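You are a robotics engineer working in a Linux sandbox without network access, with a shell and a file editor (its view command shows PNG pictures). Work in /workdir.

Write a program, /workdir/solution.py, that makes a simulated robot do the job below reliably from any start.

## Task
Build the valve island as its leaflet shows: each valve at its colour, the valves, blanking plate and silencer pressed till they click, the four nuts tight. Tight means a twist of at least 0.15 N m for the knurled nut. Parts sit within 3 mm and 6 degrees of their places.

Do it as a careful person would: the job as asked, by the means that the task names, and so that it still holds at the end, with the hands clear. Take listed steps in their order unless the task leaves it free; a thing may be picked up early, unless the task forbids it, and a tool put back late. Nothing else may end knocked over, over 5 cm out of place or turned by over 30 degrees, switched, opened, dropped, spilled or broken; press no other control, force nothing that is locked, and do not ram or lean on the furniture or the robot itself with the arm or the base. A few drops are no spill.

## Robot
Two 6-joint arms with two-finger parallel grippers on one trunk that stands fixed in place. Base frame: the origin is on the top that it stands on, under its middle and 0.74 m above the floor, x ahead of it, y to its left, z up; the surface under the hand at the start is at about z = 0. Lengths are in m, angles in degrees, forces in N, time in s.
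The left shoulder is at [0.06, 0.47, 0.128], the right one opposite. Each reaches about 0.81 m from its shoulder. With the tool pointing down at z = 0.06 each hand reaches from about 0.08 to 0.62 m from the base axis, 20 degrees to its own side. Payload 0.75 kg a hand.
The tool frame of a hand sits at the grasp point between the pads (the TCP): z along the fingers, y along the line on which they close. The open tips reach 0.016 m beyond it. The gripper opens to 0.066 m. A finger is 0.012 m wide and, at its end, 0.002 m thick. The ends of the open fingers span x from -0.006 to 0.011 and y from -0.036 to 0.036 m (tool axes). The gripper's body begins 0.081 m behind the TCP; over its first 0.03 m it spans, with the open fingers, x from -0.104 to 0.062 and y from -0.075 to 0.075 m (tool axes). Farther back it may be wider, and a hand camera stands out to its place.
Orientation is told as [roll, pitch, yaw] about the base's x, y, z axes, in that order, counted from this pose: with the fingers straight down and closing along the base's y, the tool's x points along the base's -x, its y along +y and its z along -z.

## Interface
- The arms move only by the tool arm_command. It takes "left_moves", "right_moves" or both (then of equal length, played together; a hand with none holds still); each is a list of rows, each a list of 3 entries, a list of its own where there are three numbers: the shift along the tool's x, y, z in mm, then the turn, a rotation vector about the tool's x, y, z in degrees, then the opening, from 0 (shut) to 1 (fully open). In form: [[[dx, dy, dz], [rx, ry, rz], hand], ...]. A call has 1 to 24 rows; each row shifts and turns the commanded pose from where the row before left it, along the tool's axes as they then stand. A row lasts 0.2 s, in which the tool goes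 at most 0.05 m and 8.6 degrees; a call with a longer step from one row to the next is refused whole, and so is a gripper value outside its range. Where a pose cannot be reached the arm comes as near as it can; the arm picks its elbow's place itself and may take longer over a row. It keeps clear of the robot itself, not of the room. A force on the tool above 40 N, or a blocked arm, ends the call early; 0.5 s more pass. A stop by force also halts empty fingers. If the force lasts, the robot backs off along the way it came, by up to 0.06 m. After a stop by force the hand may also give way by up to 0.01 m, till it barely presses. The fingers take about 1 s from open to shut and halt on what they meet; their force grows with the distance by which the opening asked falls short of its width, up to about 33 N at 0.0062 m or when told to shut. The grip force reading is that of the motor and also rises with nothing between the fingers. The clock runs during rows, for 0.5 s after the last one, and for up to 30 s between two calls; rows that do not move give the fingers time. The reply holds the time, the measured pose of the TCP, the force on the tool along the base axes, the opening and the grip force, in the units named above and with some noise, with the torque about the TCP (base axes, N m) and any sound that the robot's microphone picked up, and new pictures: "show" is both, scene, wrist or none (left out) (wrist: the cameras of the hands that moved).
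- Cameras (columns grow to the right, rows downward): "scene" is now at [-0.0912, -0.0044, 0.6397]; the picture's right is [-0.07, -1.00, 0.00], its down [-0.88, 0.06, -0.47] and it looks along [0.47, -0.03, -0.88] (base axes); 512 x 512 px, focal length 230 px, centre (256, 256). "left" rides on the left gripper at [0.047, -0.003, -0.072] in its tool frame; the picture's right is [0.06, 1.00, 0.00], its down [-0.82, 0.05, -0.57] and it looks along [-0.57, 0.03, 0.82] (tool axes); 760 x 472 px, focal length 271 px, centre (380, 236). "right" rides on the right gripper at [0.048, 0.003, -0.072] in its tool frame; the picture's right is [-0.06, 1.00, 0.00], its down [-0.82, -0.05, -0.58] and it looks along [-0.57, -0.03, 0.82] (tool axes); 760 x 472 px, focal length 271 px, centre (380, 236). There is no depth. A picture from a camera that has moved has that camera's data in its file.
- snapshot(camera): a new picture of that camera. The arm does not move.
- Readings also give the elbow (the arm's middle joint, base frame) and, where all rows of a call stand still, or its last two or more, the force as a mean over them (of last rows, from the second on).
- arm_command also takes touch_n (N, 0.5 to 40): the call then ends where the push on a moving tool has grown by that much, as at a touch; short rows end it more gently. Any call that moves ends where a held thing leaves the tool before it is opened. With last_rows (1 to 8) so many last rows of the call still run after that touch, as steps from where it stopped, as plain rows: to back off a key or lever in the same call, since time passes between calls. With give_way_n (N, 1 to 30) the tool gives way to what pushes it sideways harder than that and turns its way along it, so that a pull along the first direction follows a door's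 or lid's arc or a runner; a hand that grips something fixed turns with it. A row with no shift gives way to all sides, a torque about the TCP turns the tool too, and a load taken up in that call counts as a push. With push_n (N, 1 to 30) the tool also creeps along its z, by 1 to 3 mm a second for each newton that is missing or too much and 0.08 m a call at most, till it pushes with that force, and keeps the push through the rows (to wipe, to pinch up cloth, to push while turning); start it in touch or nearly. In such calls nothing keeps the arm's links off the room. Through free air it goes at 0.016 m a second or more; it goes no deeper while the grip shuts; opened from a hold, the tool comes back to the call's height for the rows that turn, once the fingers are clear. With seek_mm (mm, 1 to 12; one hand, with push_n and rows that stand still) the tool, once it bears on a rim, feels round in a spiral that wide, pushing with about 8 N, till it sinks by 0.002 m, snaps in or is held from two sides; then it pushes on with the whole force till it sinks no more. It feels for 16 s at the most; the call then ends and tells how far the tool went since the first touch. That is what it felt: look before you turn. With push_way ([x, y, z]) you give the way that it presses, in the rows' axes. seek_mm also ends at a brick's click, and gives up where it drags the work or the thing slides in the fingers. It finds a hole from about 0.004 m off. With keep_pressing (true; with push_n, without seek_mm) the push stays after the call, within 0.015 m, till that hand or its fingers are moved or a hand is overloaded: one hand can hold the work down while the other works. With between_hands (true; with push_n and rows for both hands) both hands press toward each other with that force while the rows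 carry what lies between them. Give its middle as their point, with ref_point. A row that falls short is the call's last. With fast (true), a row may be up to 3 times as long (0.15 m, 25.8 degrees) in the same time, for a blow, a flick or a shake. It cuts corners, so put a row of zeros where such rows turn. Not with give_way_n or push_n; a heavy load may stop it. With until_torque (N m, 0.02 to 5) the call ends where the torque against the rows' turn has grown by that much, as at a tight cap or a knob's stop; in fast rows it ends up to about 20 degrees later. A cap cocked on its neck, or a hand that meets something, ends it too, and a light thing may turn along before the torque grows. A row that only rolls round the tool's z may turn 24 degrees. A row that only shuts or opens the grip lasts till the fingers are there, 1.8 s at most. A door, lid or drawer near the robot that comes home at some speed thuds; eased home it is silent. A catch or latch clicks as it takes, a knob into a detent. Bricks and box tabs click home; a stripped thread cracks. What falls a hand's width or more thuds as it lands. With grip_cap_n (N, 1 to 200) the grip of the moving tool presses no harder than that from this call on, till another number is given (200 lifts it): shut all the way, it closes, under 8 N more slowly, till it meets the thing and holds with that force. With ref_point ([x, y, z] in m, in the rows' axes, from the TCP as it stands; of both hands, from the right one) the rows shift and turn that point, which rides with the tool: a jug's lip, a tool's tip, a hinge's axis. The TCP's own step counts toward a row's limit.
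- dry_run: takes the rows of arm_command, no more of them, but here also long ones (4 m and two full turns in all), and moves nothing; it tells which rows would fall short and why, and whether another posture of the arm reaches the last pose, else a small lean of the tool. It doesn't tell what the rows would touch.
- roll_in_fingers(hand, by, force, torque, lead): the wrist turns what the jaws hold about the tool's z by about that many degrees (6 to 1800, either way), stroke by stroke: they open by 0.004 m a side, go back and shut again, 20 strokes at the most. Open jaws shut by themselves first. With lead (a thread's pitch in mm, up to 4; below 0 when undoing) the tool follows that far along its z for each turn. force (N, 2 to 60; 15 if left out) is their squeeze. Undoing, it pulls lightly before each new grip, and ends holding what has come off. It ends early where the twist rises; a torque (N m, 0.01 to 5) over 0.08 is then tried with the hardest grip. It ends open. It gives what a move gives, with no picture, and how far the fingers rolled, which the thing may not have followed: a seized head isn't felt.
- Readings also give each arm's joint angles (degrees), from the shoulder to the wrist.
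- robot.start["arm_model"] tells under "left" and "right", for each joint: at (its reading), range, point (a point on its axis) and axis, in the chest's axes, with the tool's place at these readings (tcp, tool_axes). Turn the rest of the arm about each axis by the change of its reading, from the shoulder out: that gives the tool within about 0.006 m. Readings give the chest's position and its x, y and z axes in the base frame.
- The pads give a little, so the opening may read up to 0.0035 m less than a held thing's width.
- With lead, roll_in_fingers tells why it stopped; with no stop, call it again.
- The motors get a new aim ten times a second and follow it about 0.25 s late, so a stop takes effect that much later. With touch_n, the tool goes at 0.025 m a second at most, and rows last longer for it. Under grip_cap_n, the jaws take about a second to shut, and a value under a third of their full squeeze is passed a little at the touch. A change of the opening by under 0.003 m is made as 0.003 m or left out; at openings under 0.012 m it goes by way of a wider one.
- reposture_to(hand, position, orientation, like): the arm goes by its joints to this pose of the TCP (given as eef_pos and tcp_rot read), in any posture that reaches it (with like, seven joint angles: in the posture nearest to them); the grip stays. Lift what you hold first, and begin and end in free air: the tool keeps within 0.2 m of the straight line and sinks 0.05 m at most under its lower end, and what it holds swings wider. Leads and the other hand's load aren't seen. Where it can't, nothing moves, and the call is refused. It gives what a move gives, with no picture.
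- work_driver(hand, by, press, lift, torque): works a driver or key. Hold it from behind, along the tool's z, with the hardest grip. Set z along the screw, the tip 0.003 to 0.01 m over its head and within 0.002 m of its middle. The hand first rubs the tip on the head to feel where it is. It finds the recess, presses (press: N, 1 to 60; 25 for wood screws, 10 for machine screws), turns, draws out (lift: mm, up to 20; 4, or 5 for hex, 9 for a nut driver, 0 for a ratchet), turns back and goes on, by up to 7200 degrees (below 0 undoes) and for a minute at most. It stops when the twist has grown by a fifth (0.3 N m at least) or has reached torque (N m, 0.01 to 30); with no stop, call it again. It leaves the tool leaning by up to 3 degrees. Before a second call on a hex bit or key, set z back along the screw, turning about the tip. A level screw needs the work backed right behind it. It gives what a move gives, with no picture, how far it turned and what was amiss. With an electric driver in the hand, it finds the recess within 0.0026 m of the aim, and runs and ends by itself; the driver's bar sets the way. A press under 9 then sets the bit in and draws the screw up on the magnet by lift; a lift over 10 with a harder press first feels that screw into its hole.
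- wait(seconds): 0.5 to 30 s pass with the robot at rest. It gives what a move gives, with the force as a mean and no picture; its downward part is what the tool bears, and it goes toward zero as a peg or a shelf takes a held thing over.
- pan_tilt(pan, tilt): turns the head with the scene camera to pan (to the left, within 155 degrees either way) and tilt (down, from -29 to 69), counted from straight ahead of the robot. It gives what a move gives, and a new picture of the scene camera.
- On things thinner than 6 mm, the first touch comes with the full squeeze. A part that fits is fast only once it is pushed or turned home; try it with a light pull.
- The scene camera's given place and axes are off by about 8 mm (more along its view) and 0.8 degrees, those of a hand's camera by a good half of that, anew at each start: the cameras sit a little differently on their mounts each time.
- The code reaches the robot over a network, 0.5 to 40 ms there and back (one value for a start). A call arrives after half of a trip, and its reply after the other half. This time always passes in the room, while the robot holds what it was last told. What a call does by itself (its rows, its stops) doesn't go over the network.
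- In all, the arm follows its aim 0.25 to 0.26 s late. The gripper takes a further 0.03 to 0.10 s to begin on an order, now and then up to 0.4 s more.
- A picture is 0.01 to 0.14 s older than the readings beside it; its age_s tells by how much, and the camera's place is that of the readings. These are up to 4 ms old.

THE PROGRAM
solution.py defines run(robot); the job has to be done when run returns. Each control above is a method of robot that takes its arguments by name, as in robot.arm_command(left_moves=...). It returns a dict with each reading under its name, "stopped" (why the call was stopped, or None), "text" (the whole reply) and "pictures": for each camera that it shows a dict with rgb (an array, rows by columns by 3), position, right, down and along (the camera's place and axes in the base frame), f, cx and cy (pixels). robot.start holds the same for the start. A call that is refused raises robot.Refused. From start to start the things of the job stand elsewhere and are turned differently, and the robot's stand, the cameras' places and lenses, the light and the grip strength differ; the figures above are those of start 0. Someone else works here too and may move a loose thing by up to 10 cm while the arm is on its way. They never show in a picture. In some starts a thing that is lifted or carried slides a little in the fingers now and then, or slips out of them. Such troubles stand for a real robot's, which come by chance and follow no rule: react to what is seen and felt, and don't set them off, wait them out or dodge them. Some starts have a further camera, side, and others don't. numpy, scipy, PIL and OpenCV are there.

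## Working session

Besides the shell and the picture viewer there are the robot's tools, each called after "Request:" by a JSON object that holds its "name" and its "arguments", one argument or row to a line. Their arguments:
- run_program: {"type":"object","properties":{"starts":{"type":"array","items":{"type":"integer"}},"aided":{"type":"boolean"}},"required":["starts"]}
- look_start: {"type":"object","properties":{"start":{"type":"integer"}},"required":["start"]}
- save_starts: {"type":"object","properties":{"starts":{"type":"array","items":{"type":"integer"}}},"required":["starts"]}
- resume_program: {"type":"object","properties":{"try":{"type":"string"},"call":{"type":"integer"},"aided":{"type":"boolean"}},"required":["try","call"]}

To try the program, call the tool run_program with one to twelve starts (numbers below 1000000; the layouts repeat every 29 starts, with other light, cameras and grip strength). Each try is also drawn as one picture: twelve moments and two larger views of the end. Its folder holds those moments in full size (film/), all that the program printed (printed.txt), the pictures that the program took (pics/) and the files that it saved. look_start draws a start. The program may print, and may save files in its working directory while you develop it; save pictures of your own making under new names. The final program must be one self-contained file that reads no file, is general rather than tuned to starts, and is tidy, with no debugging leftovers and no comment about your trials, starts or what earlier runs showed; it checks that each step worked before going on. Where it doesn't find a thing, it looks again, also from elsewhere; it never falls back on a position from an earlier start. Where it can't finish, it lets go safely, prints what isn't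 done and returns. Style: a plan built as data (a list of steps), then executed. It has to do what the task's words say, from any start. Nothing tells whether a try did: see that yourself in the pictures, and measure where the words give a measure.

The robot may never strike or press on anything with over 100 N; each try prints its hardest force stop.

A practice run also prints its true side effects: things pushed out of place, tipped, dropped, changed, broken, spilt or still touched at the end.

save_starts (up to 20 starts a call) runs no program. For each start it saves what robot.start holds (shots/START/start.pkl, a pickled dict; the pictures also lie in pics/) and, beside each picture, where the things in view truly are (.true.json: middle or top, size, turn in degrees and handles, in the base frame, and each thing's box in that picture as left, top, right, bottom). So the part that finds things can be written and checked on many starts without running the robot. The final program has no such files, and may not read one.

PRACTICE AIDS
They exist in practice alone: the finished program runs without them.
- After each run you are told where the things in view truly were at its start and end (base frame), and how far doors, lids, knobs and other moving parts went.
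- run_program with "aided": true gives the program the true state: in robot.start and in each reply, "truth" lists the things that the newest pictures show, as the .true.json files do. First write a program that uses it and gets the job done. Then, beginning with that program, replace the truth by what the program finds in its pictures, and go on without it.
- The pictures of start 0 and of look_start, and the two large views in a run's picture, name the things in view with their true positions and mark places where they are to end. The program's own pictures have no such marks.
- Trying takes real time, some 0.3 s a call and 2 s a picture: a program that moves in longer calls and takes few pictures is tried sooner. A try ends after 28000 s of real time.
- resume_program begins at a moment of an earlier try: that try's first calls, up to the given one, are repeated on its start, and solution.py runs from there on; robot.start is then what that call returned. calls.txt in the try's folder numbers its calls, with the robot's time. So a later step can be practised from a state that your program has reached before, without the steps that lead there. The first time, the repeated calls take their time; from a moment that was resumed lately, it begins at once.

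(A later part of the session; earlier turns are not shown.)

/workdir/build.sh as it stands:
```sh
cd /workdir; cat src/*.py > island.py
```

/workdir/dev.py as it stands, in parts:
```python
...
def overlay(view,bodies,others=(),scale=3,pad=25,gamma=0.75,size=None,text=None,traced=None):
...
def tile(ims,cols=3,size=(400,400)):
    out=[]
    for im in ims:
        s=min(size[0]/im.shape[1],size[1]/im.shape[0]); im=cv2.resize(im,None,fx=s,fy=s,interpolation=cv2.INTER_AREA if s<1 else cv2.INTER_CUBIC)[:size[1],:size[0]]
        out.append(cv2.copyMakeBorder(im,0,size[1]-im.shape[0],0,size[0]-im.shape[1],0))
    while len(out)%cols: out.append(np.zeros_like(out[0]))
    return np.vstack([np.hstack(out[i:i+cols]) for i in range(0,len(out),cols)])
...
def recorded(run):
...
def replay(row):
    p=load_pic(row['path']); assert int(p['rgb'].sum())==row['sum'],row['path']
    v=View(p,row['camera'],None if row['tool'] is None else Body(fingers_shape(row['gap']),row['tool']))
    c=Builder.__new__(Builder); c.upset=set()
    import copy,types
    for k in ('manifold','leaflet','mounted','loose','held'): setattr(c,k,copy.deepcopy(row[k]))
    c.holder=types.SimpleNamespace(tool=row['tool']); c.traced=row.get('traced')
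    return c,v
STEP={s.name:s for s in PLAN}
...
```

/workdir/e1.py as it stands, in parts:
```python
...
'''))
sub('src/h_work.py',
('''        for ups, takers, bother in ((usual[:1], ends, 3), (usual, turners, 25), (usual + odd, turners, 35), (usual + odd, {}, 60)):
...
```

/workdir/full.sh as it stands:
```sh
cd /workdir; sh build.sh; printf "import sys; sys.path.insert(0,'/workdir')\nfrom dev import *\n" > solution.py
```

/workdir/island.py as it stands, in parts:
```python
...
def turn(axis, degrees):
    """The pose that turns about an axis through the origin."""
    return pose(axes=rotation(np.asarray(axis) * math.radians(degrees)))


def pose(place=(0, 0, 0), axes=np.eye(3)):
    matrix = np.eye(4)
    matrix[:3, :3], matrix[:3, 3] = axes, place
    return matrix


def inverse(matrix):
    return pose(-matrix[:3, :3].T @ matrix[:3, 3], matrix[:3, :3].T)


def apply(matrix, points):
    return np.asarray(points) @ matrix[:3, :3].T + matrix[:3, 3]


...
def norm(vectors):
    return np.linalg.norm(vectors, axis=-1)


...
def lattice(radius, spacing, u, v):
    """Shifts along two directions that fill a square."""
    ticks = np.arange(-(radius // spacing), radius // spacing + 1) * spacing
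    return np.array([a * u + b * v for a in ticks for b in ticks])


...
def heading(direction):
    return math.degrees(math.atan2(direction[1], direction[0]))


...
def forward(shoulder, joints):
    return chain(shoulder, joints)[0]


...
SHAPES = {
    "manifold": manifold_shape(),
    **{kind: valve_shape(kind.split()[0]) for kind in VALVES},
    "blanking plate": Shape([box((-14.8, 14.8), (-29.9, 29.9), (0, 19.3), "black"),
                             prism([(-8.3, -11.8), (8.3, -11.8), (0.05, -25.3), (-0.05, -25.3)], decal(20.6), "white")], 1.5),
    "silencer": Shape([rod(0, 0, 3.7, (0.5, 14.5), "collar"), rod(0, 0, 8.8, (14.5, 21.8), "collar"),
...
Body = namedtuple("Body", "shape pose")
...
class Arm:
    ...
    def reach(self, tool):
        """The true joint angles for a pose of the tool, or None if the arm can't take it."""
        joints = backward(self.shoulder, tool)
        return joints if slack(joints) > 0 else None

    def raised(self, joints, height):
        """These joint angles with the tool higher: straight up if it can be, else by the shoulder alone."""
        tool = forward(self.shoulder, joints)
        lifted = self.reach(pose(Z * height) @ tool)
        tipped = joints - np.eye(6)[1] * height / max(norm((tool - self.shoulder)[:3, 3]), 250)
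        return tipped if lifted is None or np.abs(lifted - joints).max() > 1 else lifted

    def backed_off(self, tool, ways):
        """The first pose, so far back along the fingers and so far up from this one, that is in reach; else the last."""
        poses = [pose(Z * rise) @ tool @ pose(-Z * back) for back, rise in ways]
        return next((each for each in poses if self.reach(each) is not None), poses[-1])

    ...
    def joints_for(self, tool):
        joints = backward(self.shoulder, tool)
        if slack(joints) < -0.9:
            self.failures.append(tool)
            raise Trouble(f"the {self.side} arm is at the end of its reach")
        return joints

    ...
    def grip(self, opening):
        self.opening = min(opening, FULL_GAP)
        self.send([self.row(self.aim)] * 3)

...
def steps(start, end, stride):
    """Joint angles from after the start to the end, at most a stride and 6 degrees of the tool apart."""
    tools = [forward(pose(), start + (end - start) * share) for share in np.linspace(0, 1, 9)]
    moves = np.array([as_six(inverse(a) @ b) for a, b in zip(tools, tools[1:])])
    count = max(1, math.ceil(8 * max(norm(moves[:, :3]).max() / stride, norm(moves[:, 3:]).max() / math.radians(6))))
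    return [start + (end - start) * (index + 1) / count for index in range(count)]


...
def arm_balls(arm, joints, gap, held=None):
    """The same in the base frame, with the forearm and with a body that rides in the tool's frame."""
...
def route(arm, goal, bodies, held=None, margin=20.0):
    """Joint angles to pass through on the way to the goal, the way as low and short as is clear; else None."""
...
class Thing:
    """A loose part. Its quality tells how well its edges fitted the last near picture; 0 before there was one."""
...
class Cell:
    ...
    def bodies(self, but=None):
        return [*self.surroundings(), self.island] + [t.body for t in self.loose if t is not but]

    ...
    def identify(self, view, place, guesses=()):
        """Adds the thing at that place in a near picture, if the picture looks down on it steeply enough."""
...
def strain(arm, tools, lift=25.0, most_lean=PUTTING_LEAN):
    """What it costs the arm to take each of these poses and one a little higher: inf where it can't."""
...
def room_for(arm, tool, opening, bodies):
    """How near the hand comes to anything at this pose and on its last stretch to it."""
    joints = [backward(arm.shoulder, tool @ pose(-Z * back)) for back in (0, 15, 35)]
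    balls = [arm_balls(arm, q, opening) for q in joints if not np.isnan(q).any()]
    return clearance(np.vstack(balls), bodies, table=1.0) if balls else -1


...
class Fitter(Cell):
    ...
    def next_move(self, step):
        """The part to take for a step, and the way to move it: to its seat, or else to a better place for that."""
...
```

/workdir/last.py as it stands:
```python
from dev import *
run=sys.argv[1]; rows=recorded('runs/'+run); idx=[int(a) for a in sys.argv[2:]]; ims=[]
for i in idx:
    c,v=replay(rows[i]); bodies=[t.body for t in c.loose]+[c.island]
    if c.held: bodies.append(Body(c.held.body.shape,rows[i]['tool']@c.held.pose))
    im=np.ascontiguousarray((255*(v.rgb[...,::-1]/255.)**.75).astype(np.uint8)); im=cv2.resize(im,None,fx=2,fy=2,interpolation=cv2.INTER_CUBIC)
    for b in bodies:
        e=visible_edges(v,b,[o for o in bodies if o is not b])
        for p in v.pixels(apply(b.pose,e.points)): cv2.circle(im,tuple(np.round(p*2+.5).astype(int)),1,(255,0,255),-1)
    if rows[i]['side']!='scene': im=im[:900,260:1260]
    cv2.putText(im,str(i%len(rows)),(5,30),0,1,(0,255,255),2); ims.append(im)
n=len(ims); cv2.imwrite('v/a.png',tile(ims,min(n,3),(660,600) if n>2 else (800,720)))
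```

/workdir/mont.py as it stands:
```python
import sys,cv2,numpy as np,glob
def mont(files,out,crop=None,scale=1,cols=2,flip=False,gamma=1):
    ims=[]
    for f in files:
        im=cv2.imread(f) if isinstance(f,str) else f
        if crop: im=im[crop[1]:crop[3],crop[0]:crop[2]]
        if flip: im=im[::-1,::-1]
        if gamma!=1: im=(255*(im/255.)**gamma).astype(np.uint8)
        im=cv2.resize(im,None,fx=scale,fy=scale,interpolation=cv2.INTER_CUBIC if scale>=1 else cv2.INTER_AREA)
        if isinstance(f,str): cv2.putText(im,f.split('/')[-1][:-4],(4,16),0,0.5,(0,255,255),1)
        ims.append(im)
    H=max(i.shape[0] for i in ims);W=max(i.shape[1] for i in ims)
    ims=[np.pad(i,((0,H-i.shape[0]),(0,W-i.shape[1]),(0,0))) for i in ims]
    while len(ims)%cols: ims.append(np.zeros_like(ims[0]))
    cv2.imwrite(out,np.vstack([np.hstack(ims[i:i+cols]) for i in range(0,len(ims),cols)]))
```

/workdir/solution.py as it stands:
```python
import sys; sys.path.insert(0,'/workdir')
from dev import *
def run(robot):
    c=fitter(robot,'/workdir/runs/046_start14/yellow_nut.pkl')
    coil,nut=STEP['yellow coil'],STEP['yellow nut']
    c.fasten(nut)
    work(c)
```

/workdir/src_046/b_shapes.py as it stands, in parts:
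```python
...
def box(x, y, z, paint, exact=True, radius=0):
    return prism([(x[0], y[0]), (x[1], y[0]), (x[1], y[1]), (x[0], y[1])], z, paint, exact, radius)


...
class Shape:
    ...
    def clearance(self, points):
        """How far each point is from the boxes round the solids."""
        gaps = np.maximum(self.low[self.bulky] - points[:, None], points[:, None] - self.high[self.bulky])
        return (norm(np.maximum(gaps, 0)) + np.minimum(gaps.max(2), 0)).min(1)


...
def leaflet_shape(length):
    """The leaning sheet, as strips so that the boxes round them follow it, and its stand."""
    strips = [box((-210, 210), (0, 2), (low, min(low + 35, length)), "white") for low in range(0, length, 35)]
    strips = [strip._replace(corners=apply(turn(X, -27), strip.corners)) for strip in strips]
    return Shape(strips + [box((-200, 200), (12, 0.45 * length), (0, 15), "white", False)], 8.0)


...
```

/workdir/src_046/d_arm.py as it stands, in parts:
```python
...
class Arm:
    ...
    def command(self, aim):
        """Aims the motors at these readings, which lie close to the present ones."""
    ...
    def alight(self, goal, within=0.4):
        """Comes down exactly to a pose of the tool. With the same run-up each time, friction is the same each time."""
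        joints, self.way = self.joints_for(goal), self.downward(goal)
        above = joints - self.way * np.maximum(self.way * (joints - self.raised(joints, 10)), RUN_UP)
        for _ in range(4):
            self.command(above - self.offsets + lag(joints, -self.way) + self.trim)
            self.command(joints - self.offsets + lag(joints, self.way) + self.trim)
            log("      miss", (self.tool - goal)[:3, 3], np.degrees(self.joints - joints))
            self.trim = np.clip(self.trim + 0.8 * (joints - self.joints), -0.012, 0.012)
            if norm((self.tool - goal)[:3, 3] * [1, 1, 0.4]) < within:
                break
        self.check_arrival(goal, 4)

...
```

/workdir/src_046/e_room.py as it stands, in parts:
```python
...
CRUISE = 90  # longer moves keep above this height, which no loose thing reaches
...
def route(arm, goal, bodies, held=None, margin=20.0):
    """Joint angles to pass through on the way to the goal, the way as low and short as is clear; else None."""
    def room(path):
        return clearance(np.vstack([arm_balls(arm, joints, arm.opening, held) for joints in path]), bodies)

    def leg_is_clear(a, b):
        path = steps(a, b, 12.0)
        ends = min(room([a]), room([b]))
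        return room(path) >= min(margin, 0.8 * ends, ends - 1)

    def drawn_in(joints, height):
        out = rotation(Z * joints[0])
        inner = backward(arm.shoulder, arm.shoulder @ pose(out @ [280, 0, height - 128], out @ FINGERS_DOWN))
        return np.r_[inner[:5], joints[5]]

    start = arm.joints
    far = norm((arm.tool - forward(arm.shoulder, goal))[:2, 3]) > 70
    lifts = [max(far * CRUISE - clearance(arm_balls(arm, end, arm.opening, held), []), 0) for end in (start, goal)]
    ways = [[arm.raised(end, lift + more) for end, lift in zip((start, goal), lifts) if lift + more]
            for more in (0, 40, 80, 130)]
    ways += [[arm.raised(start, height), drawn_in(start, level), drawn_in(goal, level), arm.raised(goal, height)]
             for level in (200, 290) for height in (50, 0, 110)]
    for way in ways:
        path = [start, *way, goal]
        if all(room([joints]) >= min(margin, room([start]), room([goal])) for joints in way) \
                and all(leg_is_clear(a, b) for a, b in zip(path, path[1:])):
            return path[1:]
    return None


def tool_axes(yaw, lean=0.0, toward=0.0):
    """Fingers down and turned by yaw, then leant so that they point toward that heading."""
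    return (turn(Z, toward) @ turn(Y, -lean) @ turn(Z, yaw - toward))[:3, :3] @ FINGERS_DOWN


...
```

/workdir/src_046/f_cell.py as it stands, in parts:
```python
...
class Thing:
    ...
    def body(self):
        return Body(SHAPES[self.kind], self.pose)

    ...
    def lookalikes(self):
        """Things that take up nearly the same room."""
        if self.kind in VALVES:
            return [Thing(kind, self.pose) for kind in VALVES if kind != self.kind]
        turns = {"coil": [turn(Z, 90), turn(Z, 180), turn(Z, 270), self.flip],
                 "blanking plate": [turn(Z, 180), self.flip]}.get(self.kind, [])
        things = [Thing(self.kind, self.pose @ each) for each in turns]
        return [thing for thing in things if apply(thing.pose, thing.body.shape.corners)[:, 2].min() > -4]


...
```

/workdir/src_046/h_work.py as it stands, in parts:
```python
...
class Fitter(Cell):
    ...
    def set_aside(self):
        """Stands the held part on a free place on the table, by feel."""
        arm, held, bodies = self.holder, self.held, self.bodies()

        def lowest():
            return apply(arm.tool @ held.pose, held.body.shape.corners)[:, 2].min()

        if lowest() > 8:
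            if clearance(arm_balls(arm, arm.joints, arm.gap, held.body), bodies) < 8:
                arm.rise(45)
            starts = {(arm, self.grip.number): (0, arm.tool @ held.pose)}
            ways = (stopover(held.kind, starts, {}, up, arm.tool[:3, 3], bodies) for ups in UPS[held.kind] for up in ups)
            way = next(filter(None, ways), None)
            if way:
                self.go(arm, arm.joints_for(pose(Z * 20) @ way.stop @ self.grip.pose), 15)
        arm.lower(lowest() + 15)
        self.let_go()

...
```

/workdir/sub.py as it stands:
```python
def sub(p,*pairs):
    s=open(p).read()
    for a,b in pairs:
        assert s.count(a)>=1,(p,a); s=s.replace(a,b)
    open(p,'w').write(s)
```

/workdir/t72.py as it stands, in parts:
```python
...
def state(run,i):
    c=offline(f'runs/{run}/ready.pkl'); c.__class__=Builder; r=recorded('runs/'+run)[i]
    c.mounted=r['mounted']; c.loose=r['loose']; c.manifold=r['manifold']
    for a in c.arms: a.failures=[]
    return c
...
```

View /workdir/v/b.png

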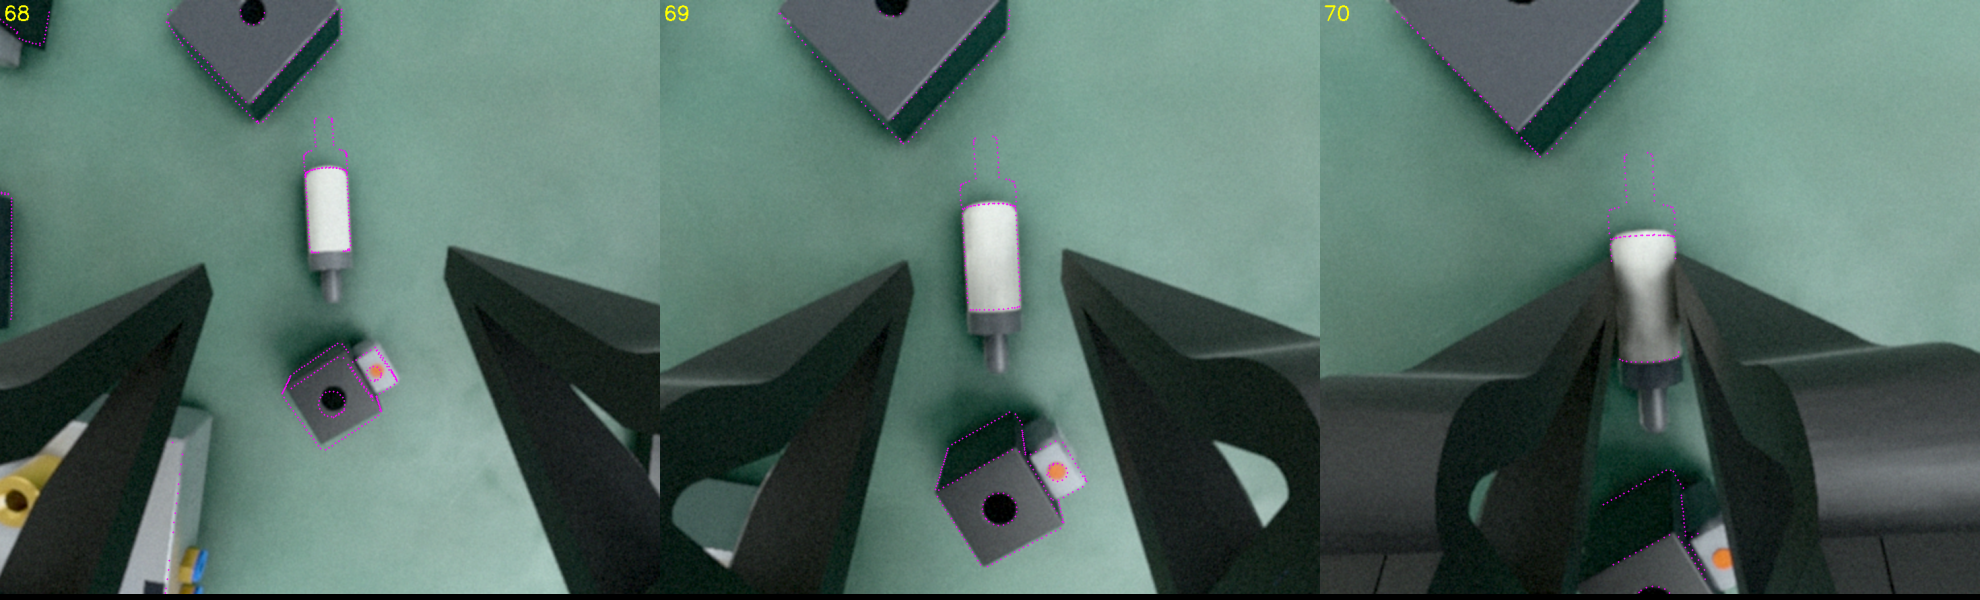

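View /workdir/v/a.png

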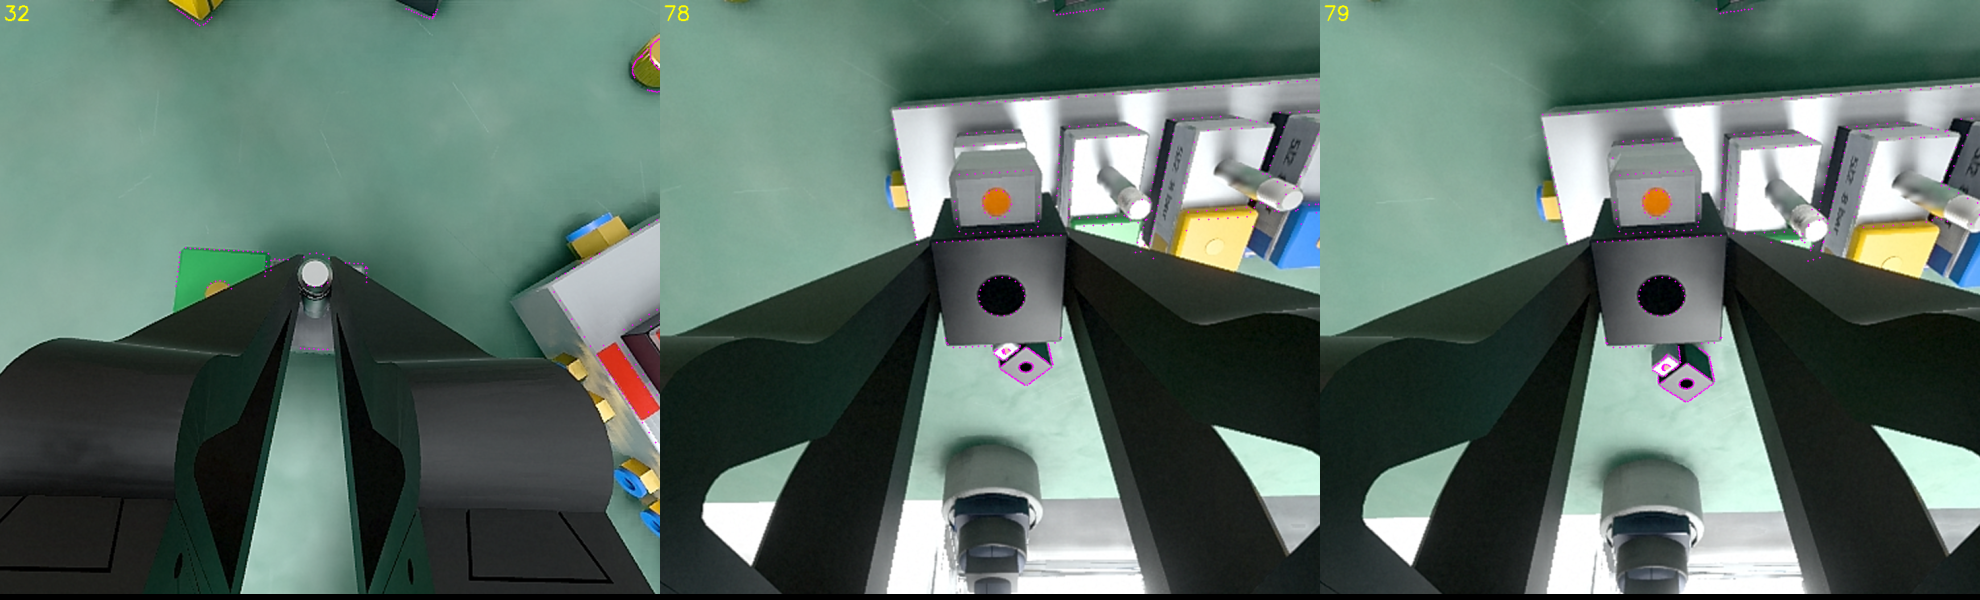

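```bash
cd /workdir && cat > t78.py <<'E'
import re,glob,numpy as np
seqs=[]
for f in sorted(glob.glob('runs/04[56]*/out.txt')):
    cur=[]
    for l in open(f):
        if l.strip().startswith('miss ['):
            cur.append([float(x) for x in re.findall(r'-?\d+\.?\d*(?:e-?\d+)?',l)])
        elif cur: seqs.append((f,np.array(cur))); cur=[]
print(len(seqs),np.bincount([len(s) for _,s in seqs]))
last=np.array([s[-1] for _,s in seqs]); first=np.array([s[0] for _,s in seqs])
print('first z',np.percentile(first[:,2],[0,1,10,50,90,99,100]).round(1),'xy',np.percentile(np.hypot(*first[:,:2].T),[50,90,99,100]).round(1))
print('last z',np.percentile(last[:,2],[0,1,10,50,90,99,100]).round(1),'xy',np.percentile(np.hypot(*last[:,:2].T),[50,90,99,100]).round(1))
n=0
for f,s in seqs:
    if np.abs(s[:,2]).max()>3.5:
        n+=1
        if n<25: print(f[5:16],' | '.join('%.1f (%.1f %.1f %.1f)'%(r[2],r[4],r[5],r[7]) for r in s))
print(n)
E
python t78.py; cat t72.py | head -40
```

```text
817 [  0 371 221  92 133]
first z [-4.4 -2.4 -0.5  0.3  1.2 17.1 19.6] xy [0.6 1.3 5.4 6.2]
last z [-5.  -1.3 -0.4  0.2  1.  17.1 19.6] xy [0.4 0.8 5.4 6.2]
045_start10 -0.2 (-0.2 0.3 -0.2) | 3.9 (-0.0 -0.7 0.7) | -3.0 (0.1 0.3 -0.4) | -1.0 (0.1 -0.0 0.1)
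045_start11 9.6 (-2.3 -1.0 1.8)
045_start11 16.5 (-4.3 -1.0 2.9)
045_start11 19.1 (-4.8 -1.4 3.5)
045_start11 19.2 (-5.0 -1.2 3.3)
045_start11 9.1 (-2.2 -0.9 1.6)
045_start11 12.9 (-3.3 -1.0 2.1)
045_start11 14.1 (-3.4 -1.1 2.5)
045_start11 16.5 (-4.1 -1.1 3.0)
045_start11 9.8 (-2.4 -1.0 1.8)
045_start11 16.1 (-4.4 -0.9 2.6)
045_start11 17.4 (-4.5 -1.1 3.0)
045_start11 17.6 (-4.5 -1.4 3.1)
045_start11 9.3 (-2.1 -1.0 1.9)
045_start11 14.8 (-3.8 -1.0 2.6)
045_start11 17.3 (-4.7 -1.1 2.9)
045_start11 18.1 (-4.7 -1.2 3.1)
045_start11 8.3 (-2.1 -0.9 1.5)
045_start11 13.8 (-3.5 -0.9 2.5)
045_start11 14.2 (-3.6 -1.1 2.4)
045_start11 13.6 (-3.4 -1.1 2.3)
045_start11 9.6 (-2.2 -1.0 1.9)
045_start11 17.4 (-4.4 -1.0 3.3)
045_start11 19.6 (-5.1 -1.3 3.4)
38
from dev import *
def state(run,i):
    c=offline(f'runs/{run}/ready.pkl'); c.__class__=Builder; r=recorded('runs/'+run)[i]
    c.mounted=r['mounted']; c.loose=r['loose']; c.manifold=r['manifold']
    for a in c.arms: a.failures=[]
    return c
def sim(c,name):
    step=STEP[name]
    for i in range(5):
        t0=time.time(); thing,way=c.next_move(step)
        if not way: print('none'); break
        lean=lambda w: round(angle(-(w@way.grip.pose)[:3,2],Z))
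        print(thing.middle.round(),way.arm.side,way.grip.width,lean(way.start),round(way.cost,1),None if way.stop is None else (way.stop[:3,3].round(),lean(way.stop)),round(time.time()-t0,1))
        if way.stop is None: break
        thing.pose=way.stop
if __name__=='__main__':
    sim(state('045_start11',44),'yellow valve'); print()
    sim(state('045_start12',121),'blue coil'); print()
    sim(state('045_start12',73),'red coil')
    c=state('045_start12',121); c.mounted=PLAN[:13]; c.loose=[Thing('nut',pose([466,63,0]),1)]; sim(c,'blue nut')
```

```bash
cd /workdir && cat >> t78.py <<'E'
print('----')
for f,s in seqs:
    if np.abs(s[:,2]).max()>2.4 and '045_start11' not in f: print(f[5:16],' | '.join('%.1f (%.1f %.1f %.1f)'%(r[2],r[4],r[5],r[7]) for r in s))
E
python t78.py | sed -n '/----/,$p'; grep -n "reposture" runs/046_start12/calls.txt | head -3; grep -c . runs/046_start12/calls.txt
```

```text
----
045_start10 -0.2 (-0.2 0.3 -0.2) | 3.9 (-0.0 -0.7 0.7) | -3.0 (0.1 0.3 -0.4) | -1.0 (0.1 -0.0 0.1)
045_start10 -0.5 (-0.0 0.1 0.0) | 2.5 (0.4 -1.2 0.9) | -1.4 (-0.1 0.5 -0.4) | -0.3 (0.3 -0.4 0.4)
045_start10 0.4 (0.0 -0.1 0.3) | -2.9 (0.2 0.3 -0.4) | 2.7 (0.1 -0.6 0.6) | -2.3 (-0.1 0.6 -0.5)
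045_start12 2.5 (-0.4 -0.1 0.2) | 2.5 (-0.3 -0.1 0.2) | 1.9 (-0.4 0.0 0.1) | 1.7 (-0.2 -0.1 0.3)
045_start12 5.3 (-0.4 -0.4 0.5) | 5.3 (-0.4 -0.3 0.2) | 5.6 (-0.6 -0.1 -0.0) | 5.5 (-0.6 -0.1 0.1)
045_start12 1.5 (0.2 -0.6 0.6) | -3.2 (-0.0 0.7 -0.5) | -0.6 (0.3 -0.4 0.2) | -0.1 (0.1 -0.1 0.1)
045_start12 4.3 (-0.1 -0.7 0.5) | -3.6 (-0.1 0.9 -0.6) | 1.6 (0.2 -0.7 0.6) | -2.2 (-0.1 0.6 -0.5)
045_start12 0.1 (-0.2 0.4 -0.1) | 6.0 (-0.1 -0.9 0.6) | -1.3 (-0.1 0.4 -0.2) | 1.2 (0.0 -0.3 0.2)
045_start12 5.8 (-0.6 -0.1 0.0) | 5.6 (-0.2 -0.7 0.7) | 5.5 (-0.5 -0.1 0.1) | 5.7 (-0.6 0.1 -0.0)
045_start21 0.6 (0.0 -0.1 0.1) | -2.7 (-0.0 0.6 -0.4) | 1.9 (-0.2 0.0 0.1) | 0.7 (0.3 -0.7 0.6)
045_start21 -3.0 (-0.1 0.8 -0.7) | 1.9 (0.1 -0.6 0.5) | 0.7 (0.1 -0.2 0.1) | -1.3 (0.0 0.2 -0.2)
045_start21 -2.3 (-0.0 0.5 -0.3) | 0.0 (0.1 -0.2 0.2) | -0.6 (0.1 -0.1 0.1) | 2.4 (0.2 -0.8 0.7)
045_start21 2.9 (-0.8 1.0 -0.9) | -0.5 (0.7 -1.3 0.9)
045_start21 -2.5 (0.3 -0.2 0.4) | -1.1 (0.1 -0.1 0.0) | 0.2 (0.2 -0.4 0.2) | -0.4 (-0.1 0.2 -0.1)
045_start21 2.5 (0.1 -0.7 0.6) | -2.3 (-0.3 0.9 -0.8) | 2.4 (0.2 -0.8 0.7) | -2.9 (0.0 0.5 -0.4)
045_start21 2.4 (-0.3 0.1 -0.0) | -2.0 (0.1 0.1 -0.2) | -0.9 (-0.1 0.3 -0.2) | 0.0 (0.1 -0.1 0.1)
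045_start6/ -2.0 (0.3 -0.2 0.2) | -2.1 (-0.3 0.9 -0.5) | 8.3 (0.4 -2.3 1.5) | -2.3 (0.3 -0.0 -0.1)
045_start6/ -2.0 (0.2 0.0 0.1) | 3.4 (0.2 -1.0 0.8) | -2.9 (-0.0 0.5 -0.5) | 0.8 (-0.1 0.0 0.0)
046_start10 0.6 (0.4 -0.9 0.7) | -2.5 (0.0 0.4 -0.3) | -0.2 (0.0 -0.0 0.0) | 0.6 (-0.0 -0.1 -0.0)
046_start10 0.1 (0.1 -0.1 0.1) | 0.6 (0.0 -0.1 0.2) | -2.8 (0.1 0.4 -0.4) | 1.9 (-0.1 -0.2 0.2)
046_start10 -3.1 (0.4 -0.3 0.4) | 0.2 (0.2 -0.4 0.5)
046_start11 0.9 (0.1 -0.4 0.4) | -4.4 (0.0 0.8 -0.6) | 4.0 (-0.1 -0.5 0.5) | 0.7 (-0.3 0.4 -0.4)
046_start11 -3.1 (0.6 -0.6 0.6) | -0.0 (0.4 -0.7 0.5) | 0.4 (-0.3 0.4 -0.3)
046_start11 0.9 (0.1 -0.3 0.3) | -3.0 (0.1 0.4 -0.2) | -1.1 (-0.0 0.3 -0.2) | 0.3 (0.2 -0.5 0.2)
046_start12 -2.8 (-0.1 0.7 -0.6) | 1.5 (0.2 -0.7 0.6) | -3.1 (0.1 0.5 -0.3) | 1.9 (0.1 -0.5 0.5)
046_start12 2.4 (-0.5 -0.1 0.1) | 2.6 (-0.3 -0.2 0.3) | 2.2 (-0.3 -0.1 0.3) | 1.6 (-0.3 0.1 0.1)
046_start12 4.6 (-0.0 -0.9 0.8) | -5.7 (0.2 0.8 -0.6) | -1.2 (-0.0 0.2 -0.1) | 4.6 (0.0 -0.9 0.7)
046_start12 1.1 (0.1 -0.3 0.2) | -1.5 (0.1 0.1 -0.1) | -1.5 (-0.1 0.4 -0.3) | 2.9 (0.1 -0.8 0.7)
046_start12 1.5 (0.1 -0.5 0.4) | 1.1 (-0.0 -0.2 0.2) | -2.8 (0.1 0.4 -0.4) | 2.6 (0.0 -0.5 0.5)
046_start12 -2.2 (-0.1 0.6 -0.6) | -0.1 (-0.1 0.2 -0.0) | 2.7 (-0.0 -0.5 0.3) | -0.1 (0.1 -0.1 -0.0)
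046_start12 2.7 (0.1 -0.6 0.4) | -4.2 (-0.1 1.1 -0.8) | -0.9 (0.4 -0.6 0.5) | 0.9 (0.0 -0.2 0.1)
046_start15 -0.8 (-0.1 0.3 -0.2) | -2.1 (0.2 0.0 -0.0) | 2.7 (0.1 -0.6 0.5) | -0.3 (-0.2 0.5 -0.4)
046_start15 -3.0 (0.1 0.4 -0.2) | 2.4 (-0.0 -0.4 0.2) | 0.3 (0.1 -0.2 0.3)
046_start6/ -3.3 (0.6 -0.6 0.4) | -0.4 (-0.5 0.9 -0.5) | -0.9 (-0.3 0.7 -0.5) | 0.2 (0.8 -1.6 1.2)
046_start6/ -1.6 (0.4 -0.6 0.5) | 1.9 (0.0 -0.3 0.4) | -1.1 (-0.1 0.4 -0.5) | 3.6 (-0.1 -0.6 0.5)
046_start6/ -1.0 (0.0 0.2 -0.1) | 2.6 (0.1 -0.6 0.5) | -0.7 (0.0 0.1 -0.0)
046_start6/ 3.5 (-0.1 -0.6 0.4) | -0.8 (0.0 0.1 -0.1) | -2.4 (-0.2 0.9 -0.8) | -0.4 (0.0 0.0 -0.0)
046_start6/ 2.2 (0.1 -0.7 0.6) | -2.1 (-0.0 0.4 -0.4) | 4.3 (0.0 -0.8 0.6) | -1.3 (0.1 0.1 -0.0)
046_start6/ -2.4 (-0.1 0.7 -0.6) | -0.8 (-0.0 0.2 -0.1) | 0.8 (0.3 -0.8 0.7) | -1.0 (-0.5 1.1 -0.9)
046_start6/ -1.3 (0.1 -0.0 0.1) | -0.3 (-0.1 0.3 -0.3) | 6.1 (-0.2 -0.8 0.7) | -5.0 (0.1 0.8 -0.8)
046_start6/ 4.7 (-0.1 -0.7 0.7) | 0.7 (0.1 -0.2 -0.1) | -2.2 (0.2 0.1 -0.1) | -1.3 (-0.2 0.6 -0.7)
1:1 0.8 s reposture_to
2:2 1.5 s reposture_to
59:59 154.8 s reposture_to
1295
```

```bash
cd /workdir && python - <<'E'
from sub import sub
sub('src/d_arm.py',('''        for _ in range(4):
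            self.command(above''','''        for count in range(7):
            self.command(above'''),('''self.trim + 0.8 * (joints - self.joints), -0.012, 0.012)
            if norm((self.tool - goal)[:3, 3] * [1, 1, 0.4]) < within:''','''self.trim + max(0.7 / (1 + count), 0.25) * (joints - self.joints), -0.012, 0.012)
            if norm((self.tool - goal)[:3, 3] * [1, 1, 0.4]) < within + 0.12 * count:'''))
sub('src/h_work.py',('lowest() + 15','lowest() + 7'))
sub('src/f_cell.py',('''"blanking plate": [turn(Z, 180), self.flip]}.get''','''"blanking plate": [turn(Z, 180), self.flip], "silencer": [pose(Z * 75) @ turn(Y, 180)]}.get'''),
('''apply(thing.pose, thing.body.shape.corners)[:, 2].min() > -4]''','''abs(apply(thing.pose, thing.body.shape.corners)[:, 2].min()) < 4]'''))
E
sh build.sh; grep -n "identify.*silencer" runs/046_start14/out.txt; sed -n 236,247p runs/046_start14/out.txt; sed -n 85,100p runs/046_start12/out.txt; grep -n "" runs/046_start12/calls.txt | sed -n 1,3p; python - <<'E'
from dev import *
for run,i in (('046_start12',32),('046_start6',166)):
    r=recorded('runs/'+run)[i]; print(r['tool'].round(2), np.degrees(r['read']).round(), r['leaflet'][:2,3], heading(r['leaflet'][:3,0]), r['manifold'][:2,3], heading(r['manifold'][:3,0]))
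E
```

```text
66:   identify [350. 246.   0.] silencer [342. 209.   9.] [0.   0.09] 0.09
242:   identify [ 340. -325.    0.] silencer [ 356. -340.    9.] [1.   6.89] 0.52
246:   identify [ 356. -340.    0.] silencer [ 319. -380.    9.] [1.   6.84] 0.55
263:   identify [ 303. -364.    0.] silencer [ 303. -365.    9.] [1.   7.46] 0.61
300:   identify [ 316. -148.    0.] silencer [ 352. -145.    9.] [0. 0.] 0.0
756:   identify [256. -38.   0.] silencer [300.   6.   9.] [0. 0.] 0.0
757:   identify [538.  28.   0.] silencer [568.  15.   9.] [1.   6.87] 0.5
   down blue valve [-0.    0.95  0.99  0.41 -0.09 -0.02]
   ! time_s: 517.4 | heard: snap ([245.2, -152.3, 64.6], [3.1, 5.0, 23.4], 29.3)
      pressed 20 [ 3.1  5.  23.4] 1 [ 245.2  -152.3    64.64]
MARK blue_valve 522.9
STEP silencer
#view 66 right
   identify [ 340. -325.    0.] silencer [ 356. -340.    9.] [1.   6.89] 0.52
   identify [ 383. -404.    0.] holder [ 383. -403.    9.] [1.   8.37] 0.9
move silencer [ 356. -340.    9.] right 13.2 18 lean 30 None
#view 67 right
   identify [ 356. -340.    0.] silencer [ 319. -380.    9.] [1.   6.84] 0.55
move silencer [ 319. -380.    9.] right 13.2 18 lean 30 None
#view 30 left
   near 0.8 [ 0.39  0.65  0.61  0.39 -0.39 -0.21]
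      miss [ 1.14 -0.42  0.3 ] [ 0.02 -0.02 -0.26  0.65 -0.2  -0.25]
      miss [ 0.15 -0.02 -0.62] [-0.03  0.1   0.11 -0.68 -0.08  0.75]
#view 31 left
   gripped 0.75 38 [ 0.12  0.37  0.9   1.45 -0.02  0.06]
#view 32 left
   held 0.86 89 [-0.14 -0.05 -0.24 -0.04  0.01 -0.17]
      sank 5.5 [ 0.26  0.32 -3.99]
      lowered [-0.33  0.98 -4.13]
move green valve [169.  74.  36.] left 3.9 30 lean 15 None
TROUBLE green valve the left arm has no clear way
#view 33 scene
   manifold 0.9 0.94 [ 314. -116.]
#view 34 left
   identify [170.  75.   0.] green valve [169.  74.  36.] [1.   7.95] 0.62
1:1 0.8 s reposture_to
2:2 1.5 s reposture_to
3:3 3.2 s arm_command
[[  0.37   0.87   0.33 178.8 ]
 [  0.61  -0.49   0.62  61.09]
 [  0.71  -0.03  -0.71  74.54]
 [  0.     0.     0.     1.  ]] [-85.  44.  63.  27. 111.  35.] [ 527.39 -151.3 ] -87.0 [ 314.   -116.22] -87.78836642444855
[[ -0.56  -0.82  -0.15 514.92]
 [ -0.79   0.58  -0.21 214.3 ]
 [  0.26  -0.    -0.97  19.07]
 [  0.     0.     0.     1.  ]] [-22.  42.  67. -18.  75. -73.] [484.78 -53.91] -84.0 [375.48  24.14] -96.09707270263874
```

```bash
cd /workdir && awk '/^#view/{v=$2} /identify.*silencer/{print v, $0}' runs/046_start14/out.txt | tail -2; cat > t79.py <<'E'
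from dev import *
I.log=print
rows=recorded('runs/046_start14')
for i,p in ((66,[340,-325,0]),(67,[356,-340,0])):
    c,v=replay(rows[i]); c.loose=[t for t in c.loose if t.kind!='silencer']
    c.identify(v,np.array(p,float))
E
python t79.py; python last.py 046_start14 163 164 165
```

```text
164    identify [256. -38.   0.] silencer [300.   6.   9.] [0. 0.] 0.0
164    identify [538.  28.   0.] silencer [568.  15.   9.] [1.   6.87] 0.5
   identify [ 340. -325.    0.] silencer [ 340. -324.    9.] [1.   7.43] 0.63
   identify [ 356. -340.    0.] silencer [ 303. -365.    9.] [1.  7.4] 0.76
```

```bash
cd /workdir && cat > t80.py <<'E'
from dev import *
I.log=print
rows=recorded('runs/046_start14')
c,v=replay(rows[164]); c.identify(v,np.array([538,28,0.]))
t=c.loose[-1]; print(t.kind,t.middle,c.leaflet[:2,3],heading(c.leaflet[:3,0]))
cv2.imwrite('v/a.png',tile([overlay(v,[t.body],pad=60,scale=4),overlay(v,[Body(SHAPES['leaflet'],c.leaflet)],pad=500,scale=1)],2,(760,480)))
E
python t80.py
```

```text
   identify [538.  28.   0.] silencer [568.  15.   9.] [1.   6.87] 0.5
silencer [568.21  14.74   8.81] [ 527.39 -193.91] -84.0
```

View /workdir/v/a.png

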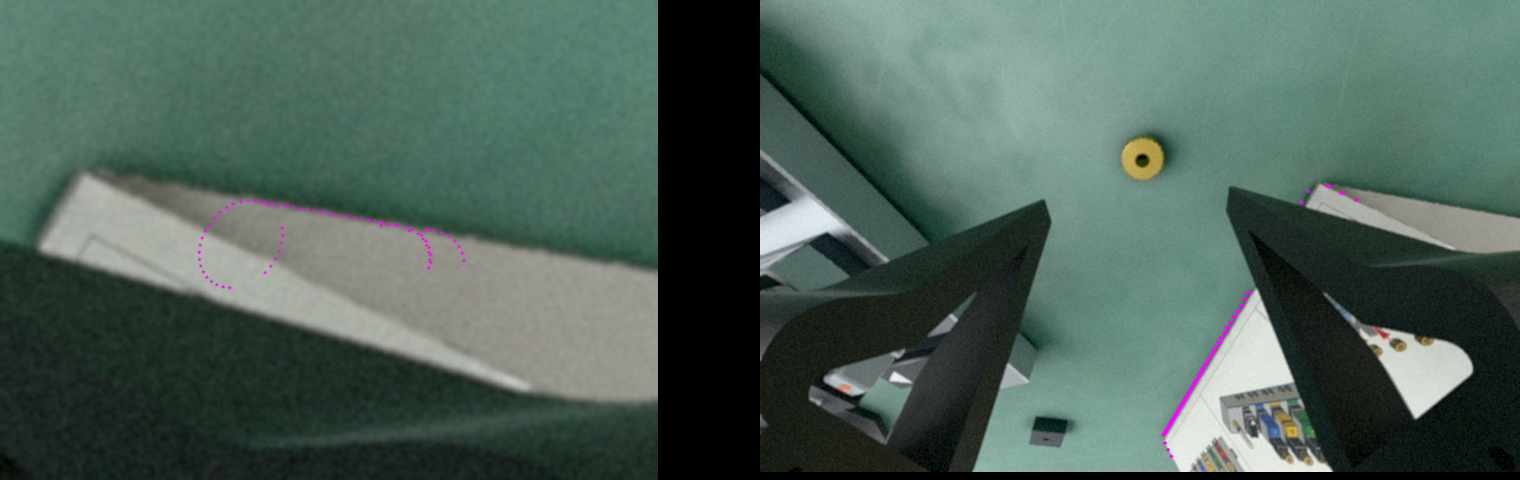

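```bash
cd /workdir && python - <<'E'
from sub import sub
sub('src/b_shapes.py',('box((-200, 200), (12, 0.45 * length), (0, 15), "white", False)','box((-210, 210), (9, 0.64 * length), (0, 15), "white", False)'))
E
sh build.sh; cat > t81.py <<'E'
from t72 import *
I.log=lambda *a:0
def diag(arm,goal,bodies,held,margin):
    room=lambda path: clearance(np.vstack([arm_balls(arm,q,arm.opening,held) for q in path]),bodies)
    print('start',np.degrees(arm.joints).round(),round(room([arm.joints]),1),'goal',np.degrees(goal).round(),round(room([goal]),1))
    for h in (0,20,50,110): 
        a,b=arm.raised(arm.joints,h),arm.raised(goal,h); print(h,np.degrees(a).round(),round(room([a]),1),np.degrees(b).round(),round(room([b]),1),round(room(steps(a,b,12)),1))
    t0=time.time(); r=route(arm,goal,bodies,held,margin); print(None if r is None else np.degrees(r).round(),time.time()-t0)
c=state('046_start6',166); r=recorded('runs/046_start6')[166]; arm=c.arms[0]; c.held=r['held']
arm.read=arm.raised(r['read']+arm.offsets,25)-arm.offsets; arm.opening=0; step=STEP['blue nut']
seats=c.seats(step); tools=np.array(seats)@inverse(c.held.pose)
cramped=[room_for(arm,t,31,c.bodies())<1.5 for t in tools]; k=np.argmin(strain(arm,tools,24)+50*np.array(cramped))
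goal=arm.joints_for(pose(Z*32)@tools[k]); diag(arm,goal,c.bodies(),c.held.body,15)
c=state('046_start12',32); r=recorded('runs/046_start12')[32]; arm=c.arms[0]; h=r['held']
w=r['tool']@h.pose; dz=w[2,3]; th=Thing(h.kind,pose(-Z*dz)@w,.5); c.loose.append(th); c.held=None
t=arm.backed_off(pose(-Z*dz)@r['tool'],[(60,0),(45,15),(25,25),(0,25)]); arm.read=arm.reach(t)-arm.offsets; arm.opening=66
thing,way=c.next_move(STEP['green valve']); goal=way.arm.reach(way.start@way.grip.pose@pose(-Z*65)); print(way.arm.side,way.cost); diag(arm,goal,c.bodies(),None,20)
E
python t81.py
```

```text
start [-24.  40.  65. -15.  78. -75.] 7.5 goal [-60.  43.  40.  12.  87. 126.] 20.1
0 [-24.  40.  65. -15.  78. -75.] 7.5 [-60.  43.  40.  12.  87. 126.] 20.1 -34.9
20 [-24.  39.  63. -15.  81. -76.] 1.8 [-60.  45.  34.  12.  92. 127.] 40.1 -38.2
50 [-24.  38.  60. -15.  85. -77.] -0.2 [-60.  38.  40.  12.  87. 126.] 69.3 -31.5
110 [-24.  37.  49. -15.  96. -80.] 0.1 [-60.  32.  40.  12.  87. 126.] 127.8 -13.0
[[-24.  40.  65. -15.  78. -75.]
 [-24. -15. 111.  -0.  84. -75.]
 [-60. -15. 111.  -0.  84. 126.]
 [-60.  43.  40.  12.  87. 126.]
 [-60.  43.  40.  12.  87. 126.]] 0.10807347297668457
left 3.8537543954963933
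start [-87.  53.  42.  26. 123.  40.] 34.0 goal [-82.   7. 109.  14.  56. 121.] 36.2
0 [-87.  53.  42.  26. 123.  40.] 34.0 [-82.   7. 109.  14.  56. 121.] 36.2 20.0
20 [-87.  50.  42.  26. 123.  40.] 33.7 [-82.   5. 107.  13.  59. 122.] 46.3 19.4
50 [-87.  46.  42.  26. 123.  40.] 33.4 [-82.   4. 103.  13.  65. 123.] 63.2 18.8
110 [-87.  39.  42.  26. 123.  40.] 35.0 [-82.   1.  94.  12.  76. 126.] 63.2 16.9
[[-82.   7. 109.  14.  56. 121.]] 0.013399124145507812
```

```bash
cd /workdir && python - <<'E'
s=open('src/e_room.py').read()
a=s.index('    start = arm.joints\n'); b=s.index('def tool_axes')
s=s[:a]+'''    def ways_between(start, end):
        far = norm((forward(arm.shoulder, start) - forward(arm.shoulder, end))[:2, 3]) > 70
        lifts = [max(far * CRUISE - clearance(arm_balls(arm, each, arm.opening, held), []), 0) for each in (start, end)]
        for more in (0, 40, 80, 130):
            yield [arm.raised(each, lift + more) for each, lift in zip((start, end), lifts) if lift + more]
        for level, height in itertools.product((200, 290), (50, 0, 110)):
            yield [arm.raised(start, height), drawn_in(start, level), drawn_in(end, level), arm.raised(end, height)]

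    def roomier(joints):
        """Joint angles near these at which the hand has more room."""
        tool = forward(arm.shoulder, joints)
        options = [arm.reach(pose(shift + Z * rise) @ tool) for shift in lattice(25, 25, X, Y) for rise in (10, 35)]
        options = [each for each in options if each is not None and leg_is_clear(joints, each)]
        return max([joints, *options], key=lambda each: room([each]))

    out, back = [arm.joints], [goal]
    for margin in np.array([1, 0.8, 0.6]) * margin:
        for way in ways_between(out[-1], back[0]):
            path = [out[-1], *way, back[0]]
            if (all(room([joints]) >= min(margin, room(path[:1]), room(path[-1:])) for joints in way)
                    and all(leg_is_clear(a, b) for a, b in zip(path, path[1:]))):
                return out[1:] + way + back
        out, back = out + [roomier(out[-1])], [roomier(back[0])] + back
    return None


'''+s[b:]
open('src/e_room.py','w').write(s)
E
sh build.sh; sed -i 's/^goal=arm.joints_for(pose(Z\*32)@tools\[k\]); diag(arm,goal,c.bodies(),c.held.body,15)/goal=arm.joints_for(pose(Z*32)@tools[k]); diag(arm,goal,c.bodies(),c.held.body,15); diag(arm,goal,c.bodies(),c.held.body,45)/; s/c.bodies(),None,20)/c.bodies(),None,24)/' t81.py; python t81.py | grep -v "^[0-9]"
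```

```text
start [-24.  40.  65. -15.  78. -75.] 7.5 goal [-60.  43.  40.  12.  87. 126.] 20.1
[[-24.  40.  65. -15.  78. -75.]
 [-24. -15. 111.  -0.  84. -75.]
 [-60. -15. 111.  -0.  84. 126.]
 [-60.  43.  40.  12.  87. 126.]
 [-60.  43.  40.  12.  87. 126.]] 0.11844539642333984
start [-24.  40.  65. -15.  78. -75.] 7.5 goal [-60.  43.  40.  12.  87. 126.] 20.1
[[-24.  40.  65. -15.  78. -75.]
 [-24. -15. 111.  -0.  84. -75.]
 [-60. -15. 111.  -0.  84. 126.]
 [-60.  43.  40.  12.  87. 126.]
 [-60.  43.  40.  12.  87. 126.]] 0.1144554615020752
left 3.8537543954963933
start [-87.  53.  42.  26. 123.  40.] 34.0 goal [-82.   7. 109.  14.  56. 121.] 36.2
[[-84.  44.  51.  27. 121.  43.]
 [-82.   4. 105.  13.  62. 122.]
 [-82.   7. 109.  14.  56. 121.]] 0.307157039642334
```

```bash
cd /workdir && sh full.sh && python -c "import dev"
```

```text
(no output)
```

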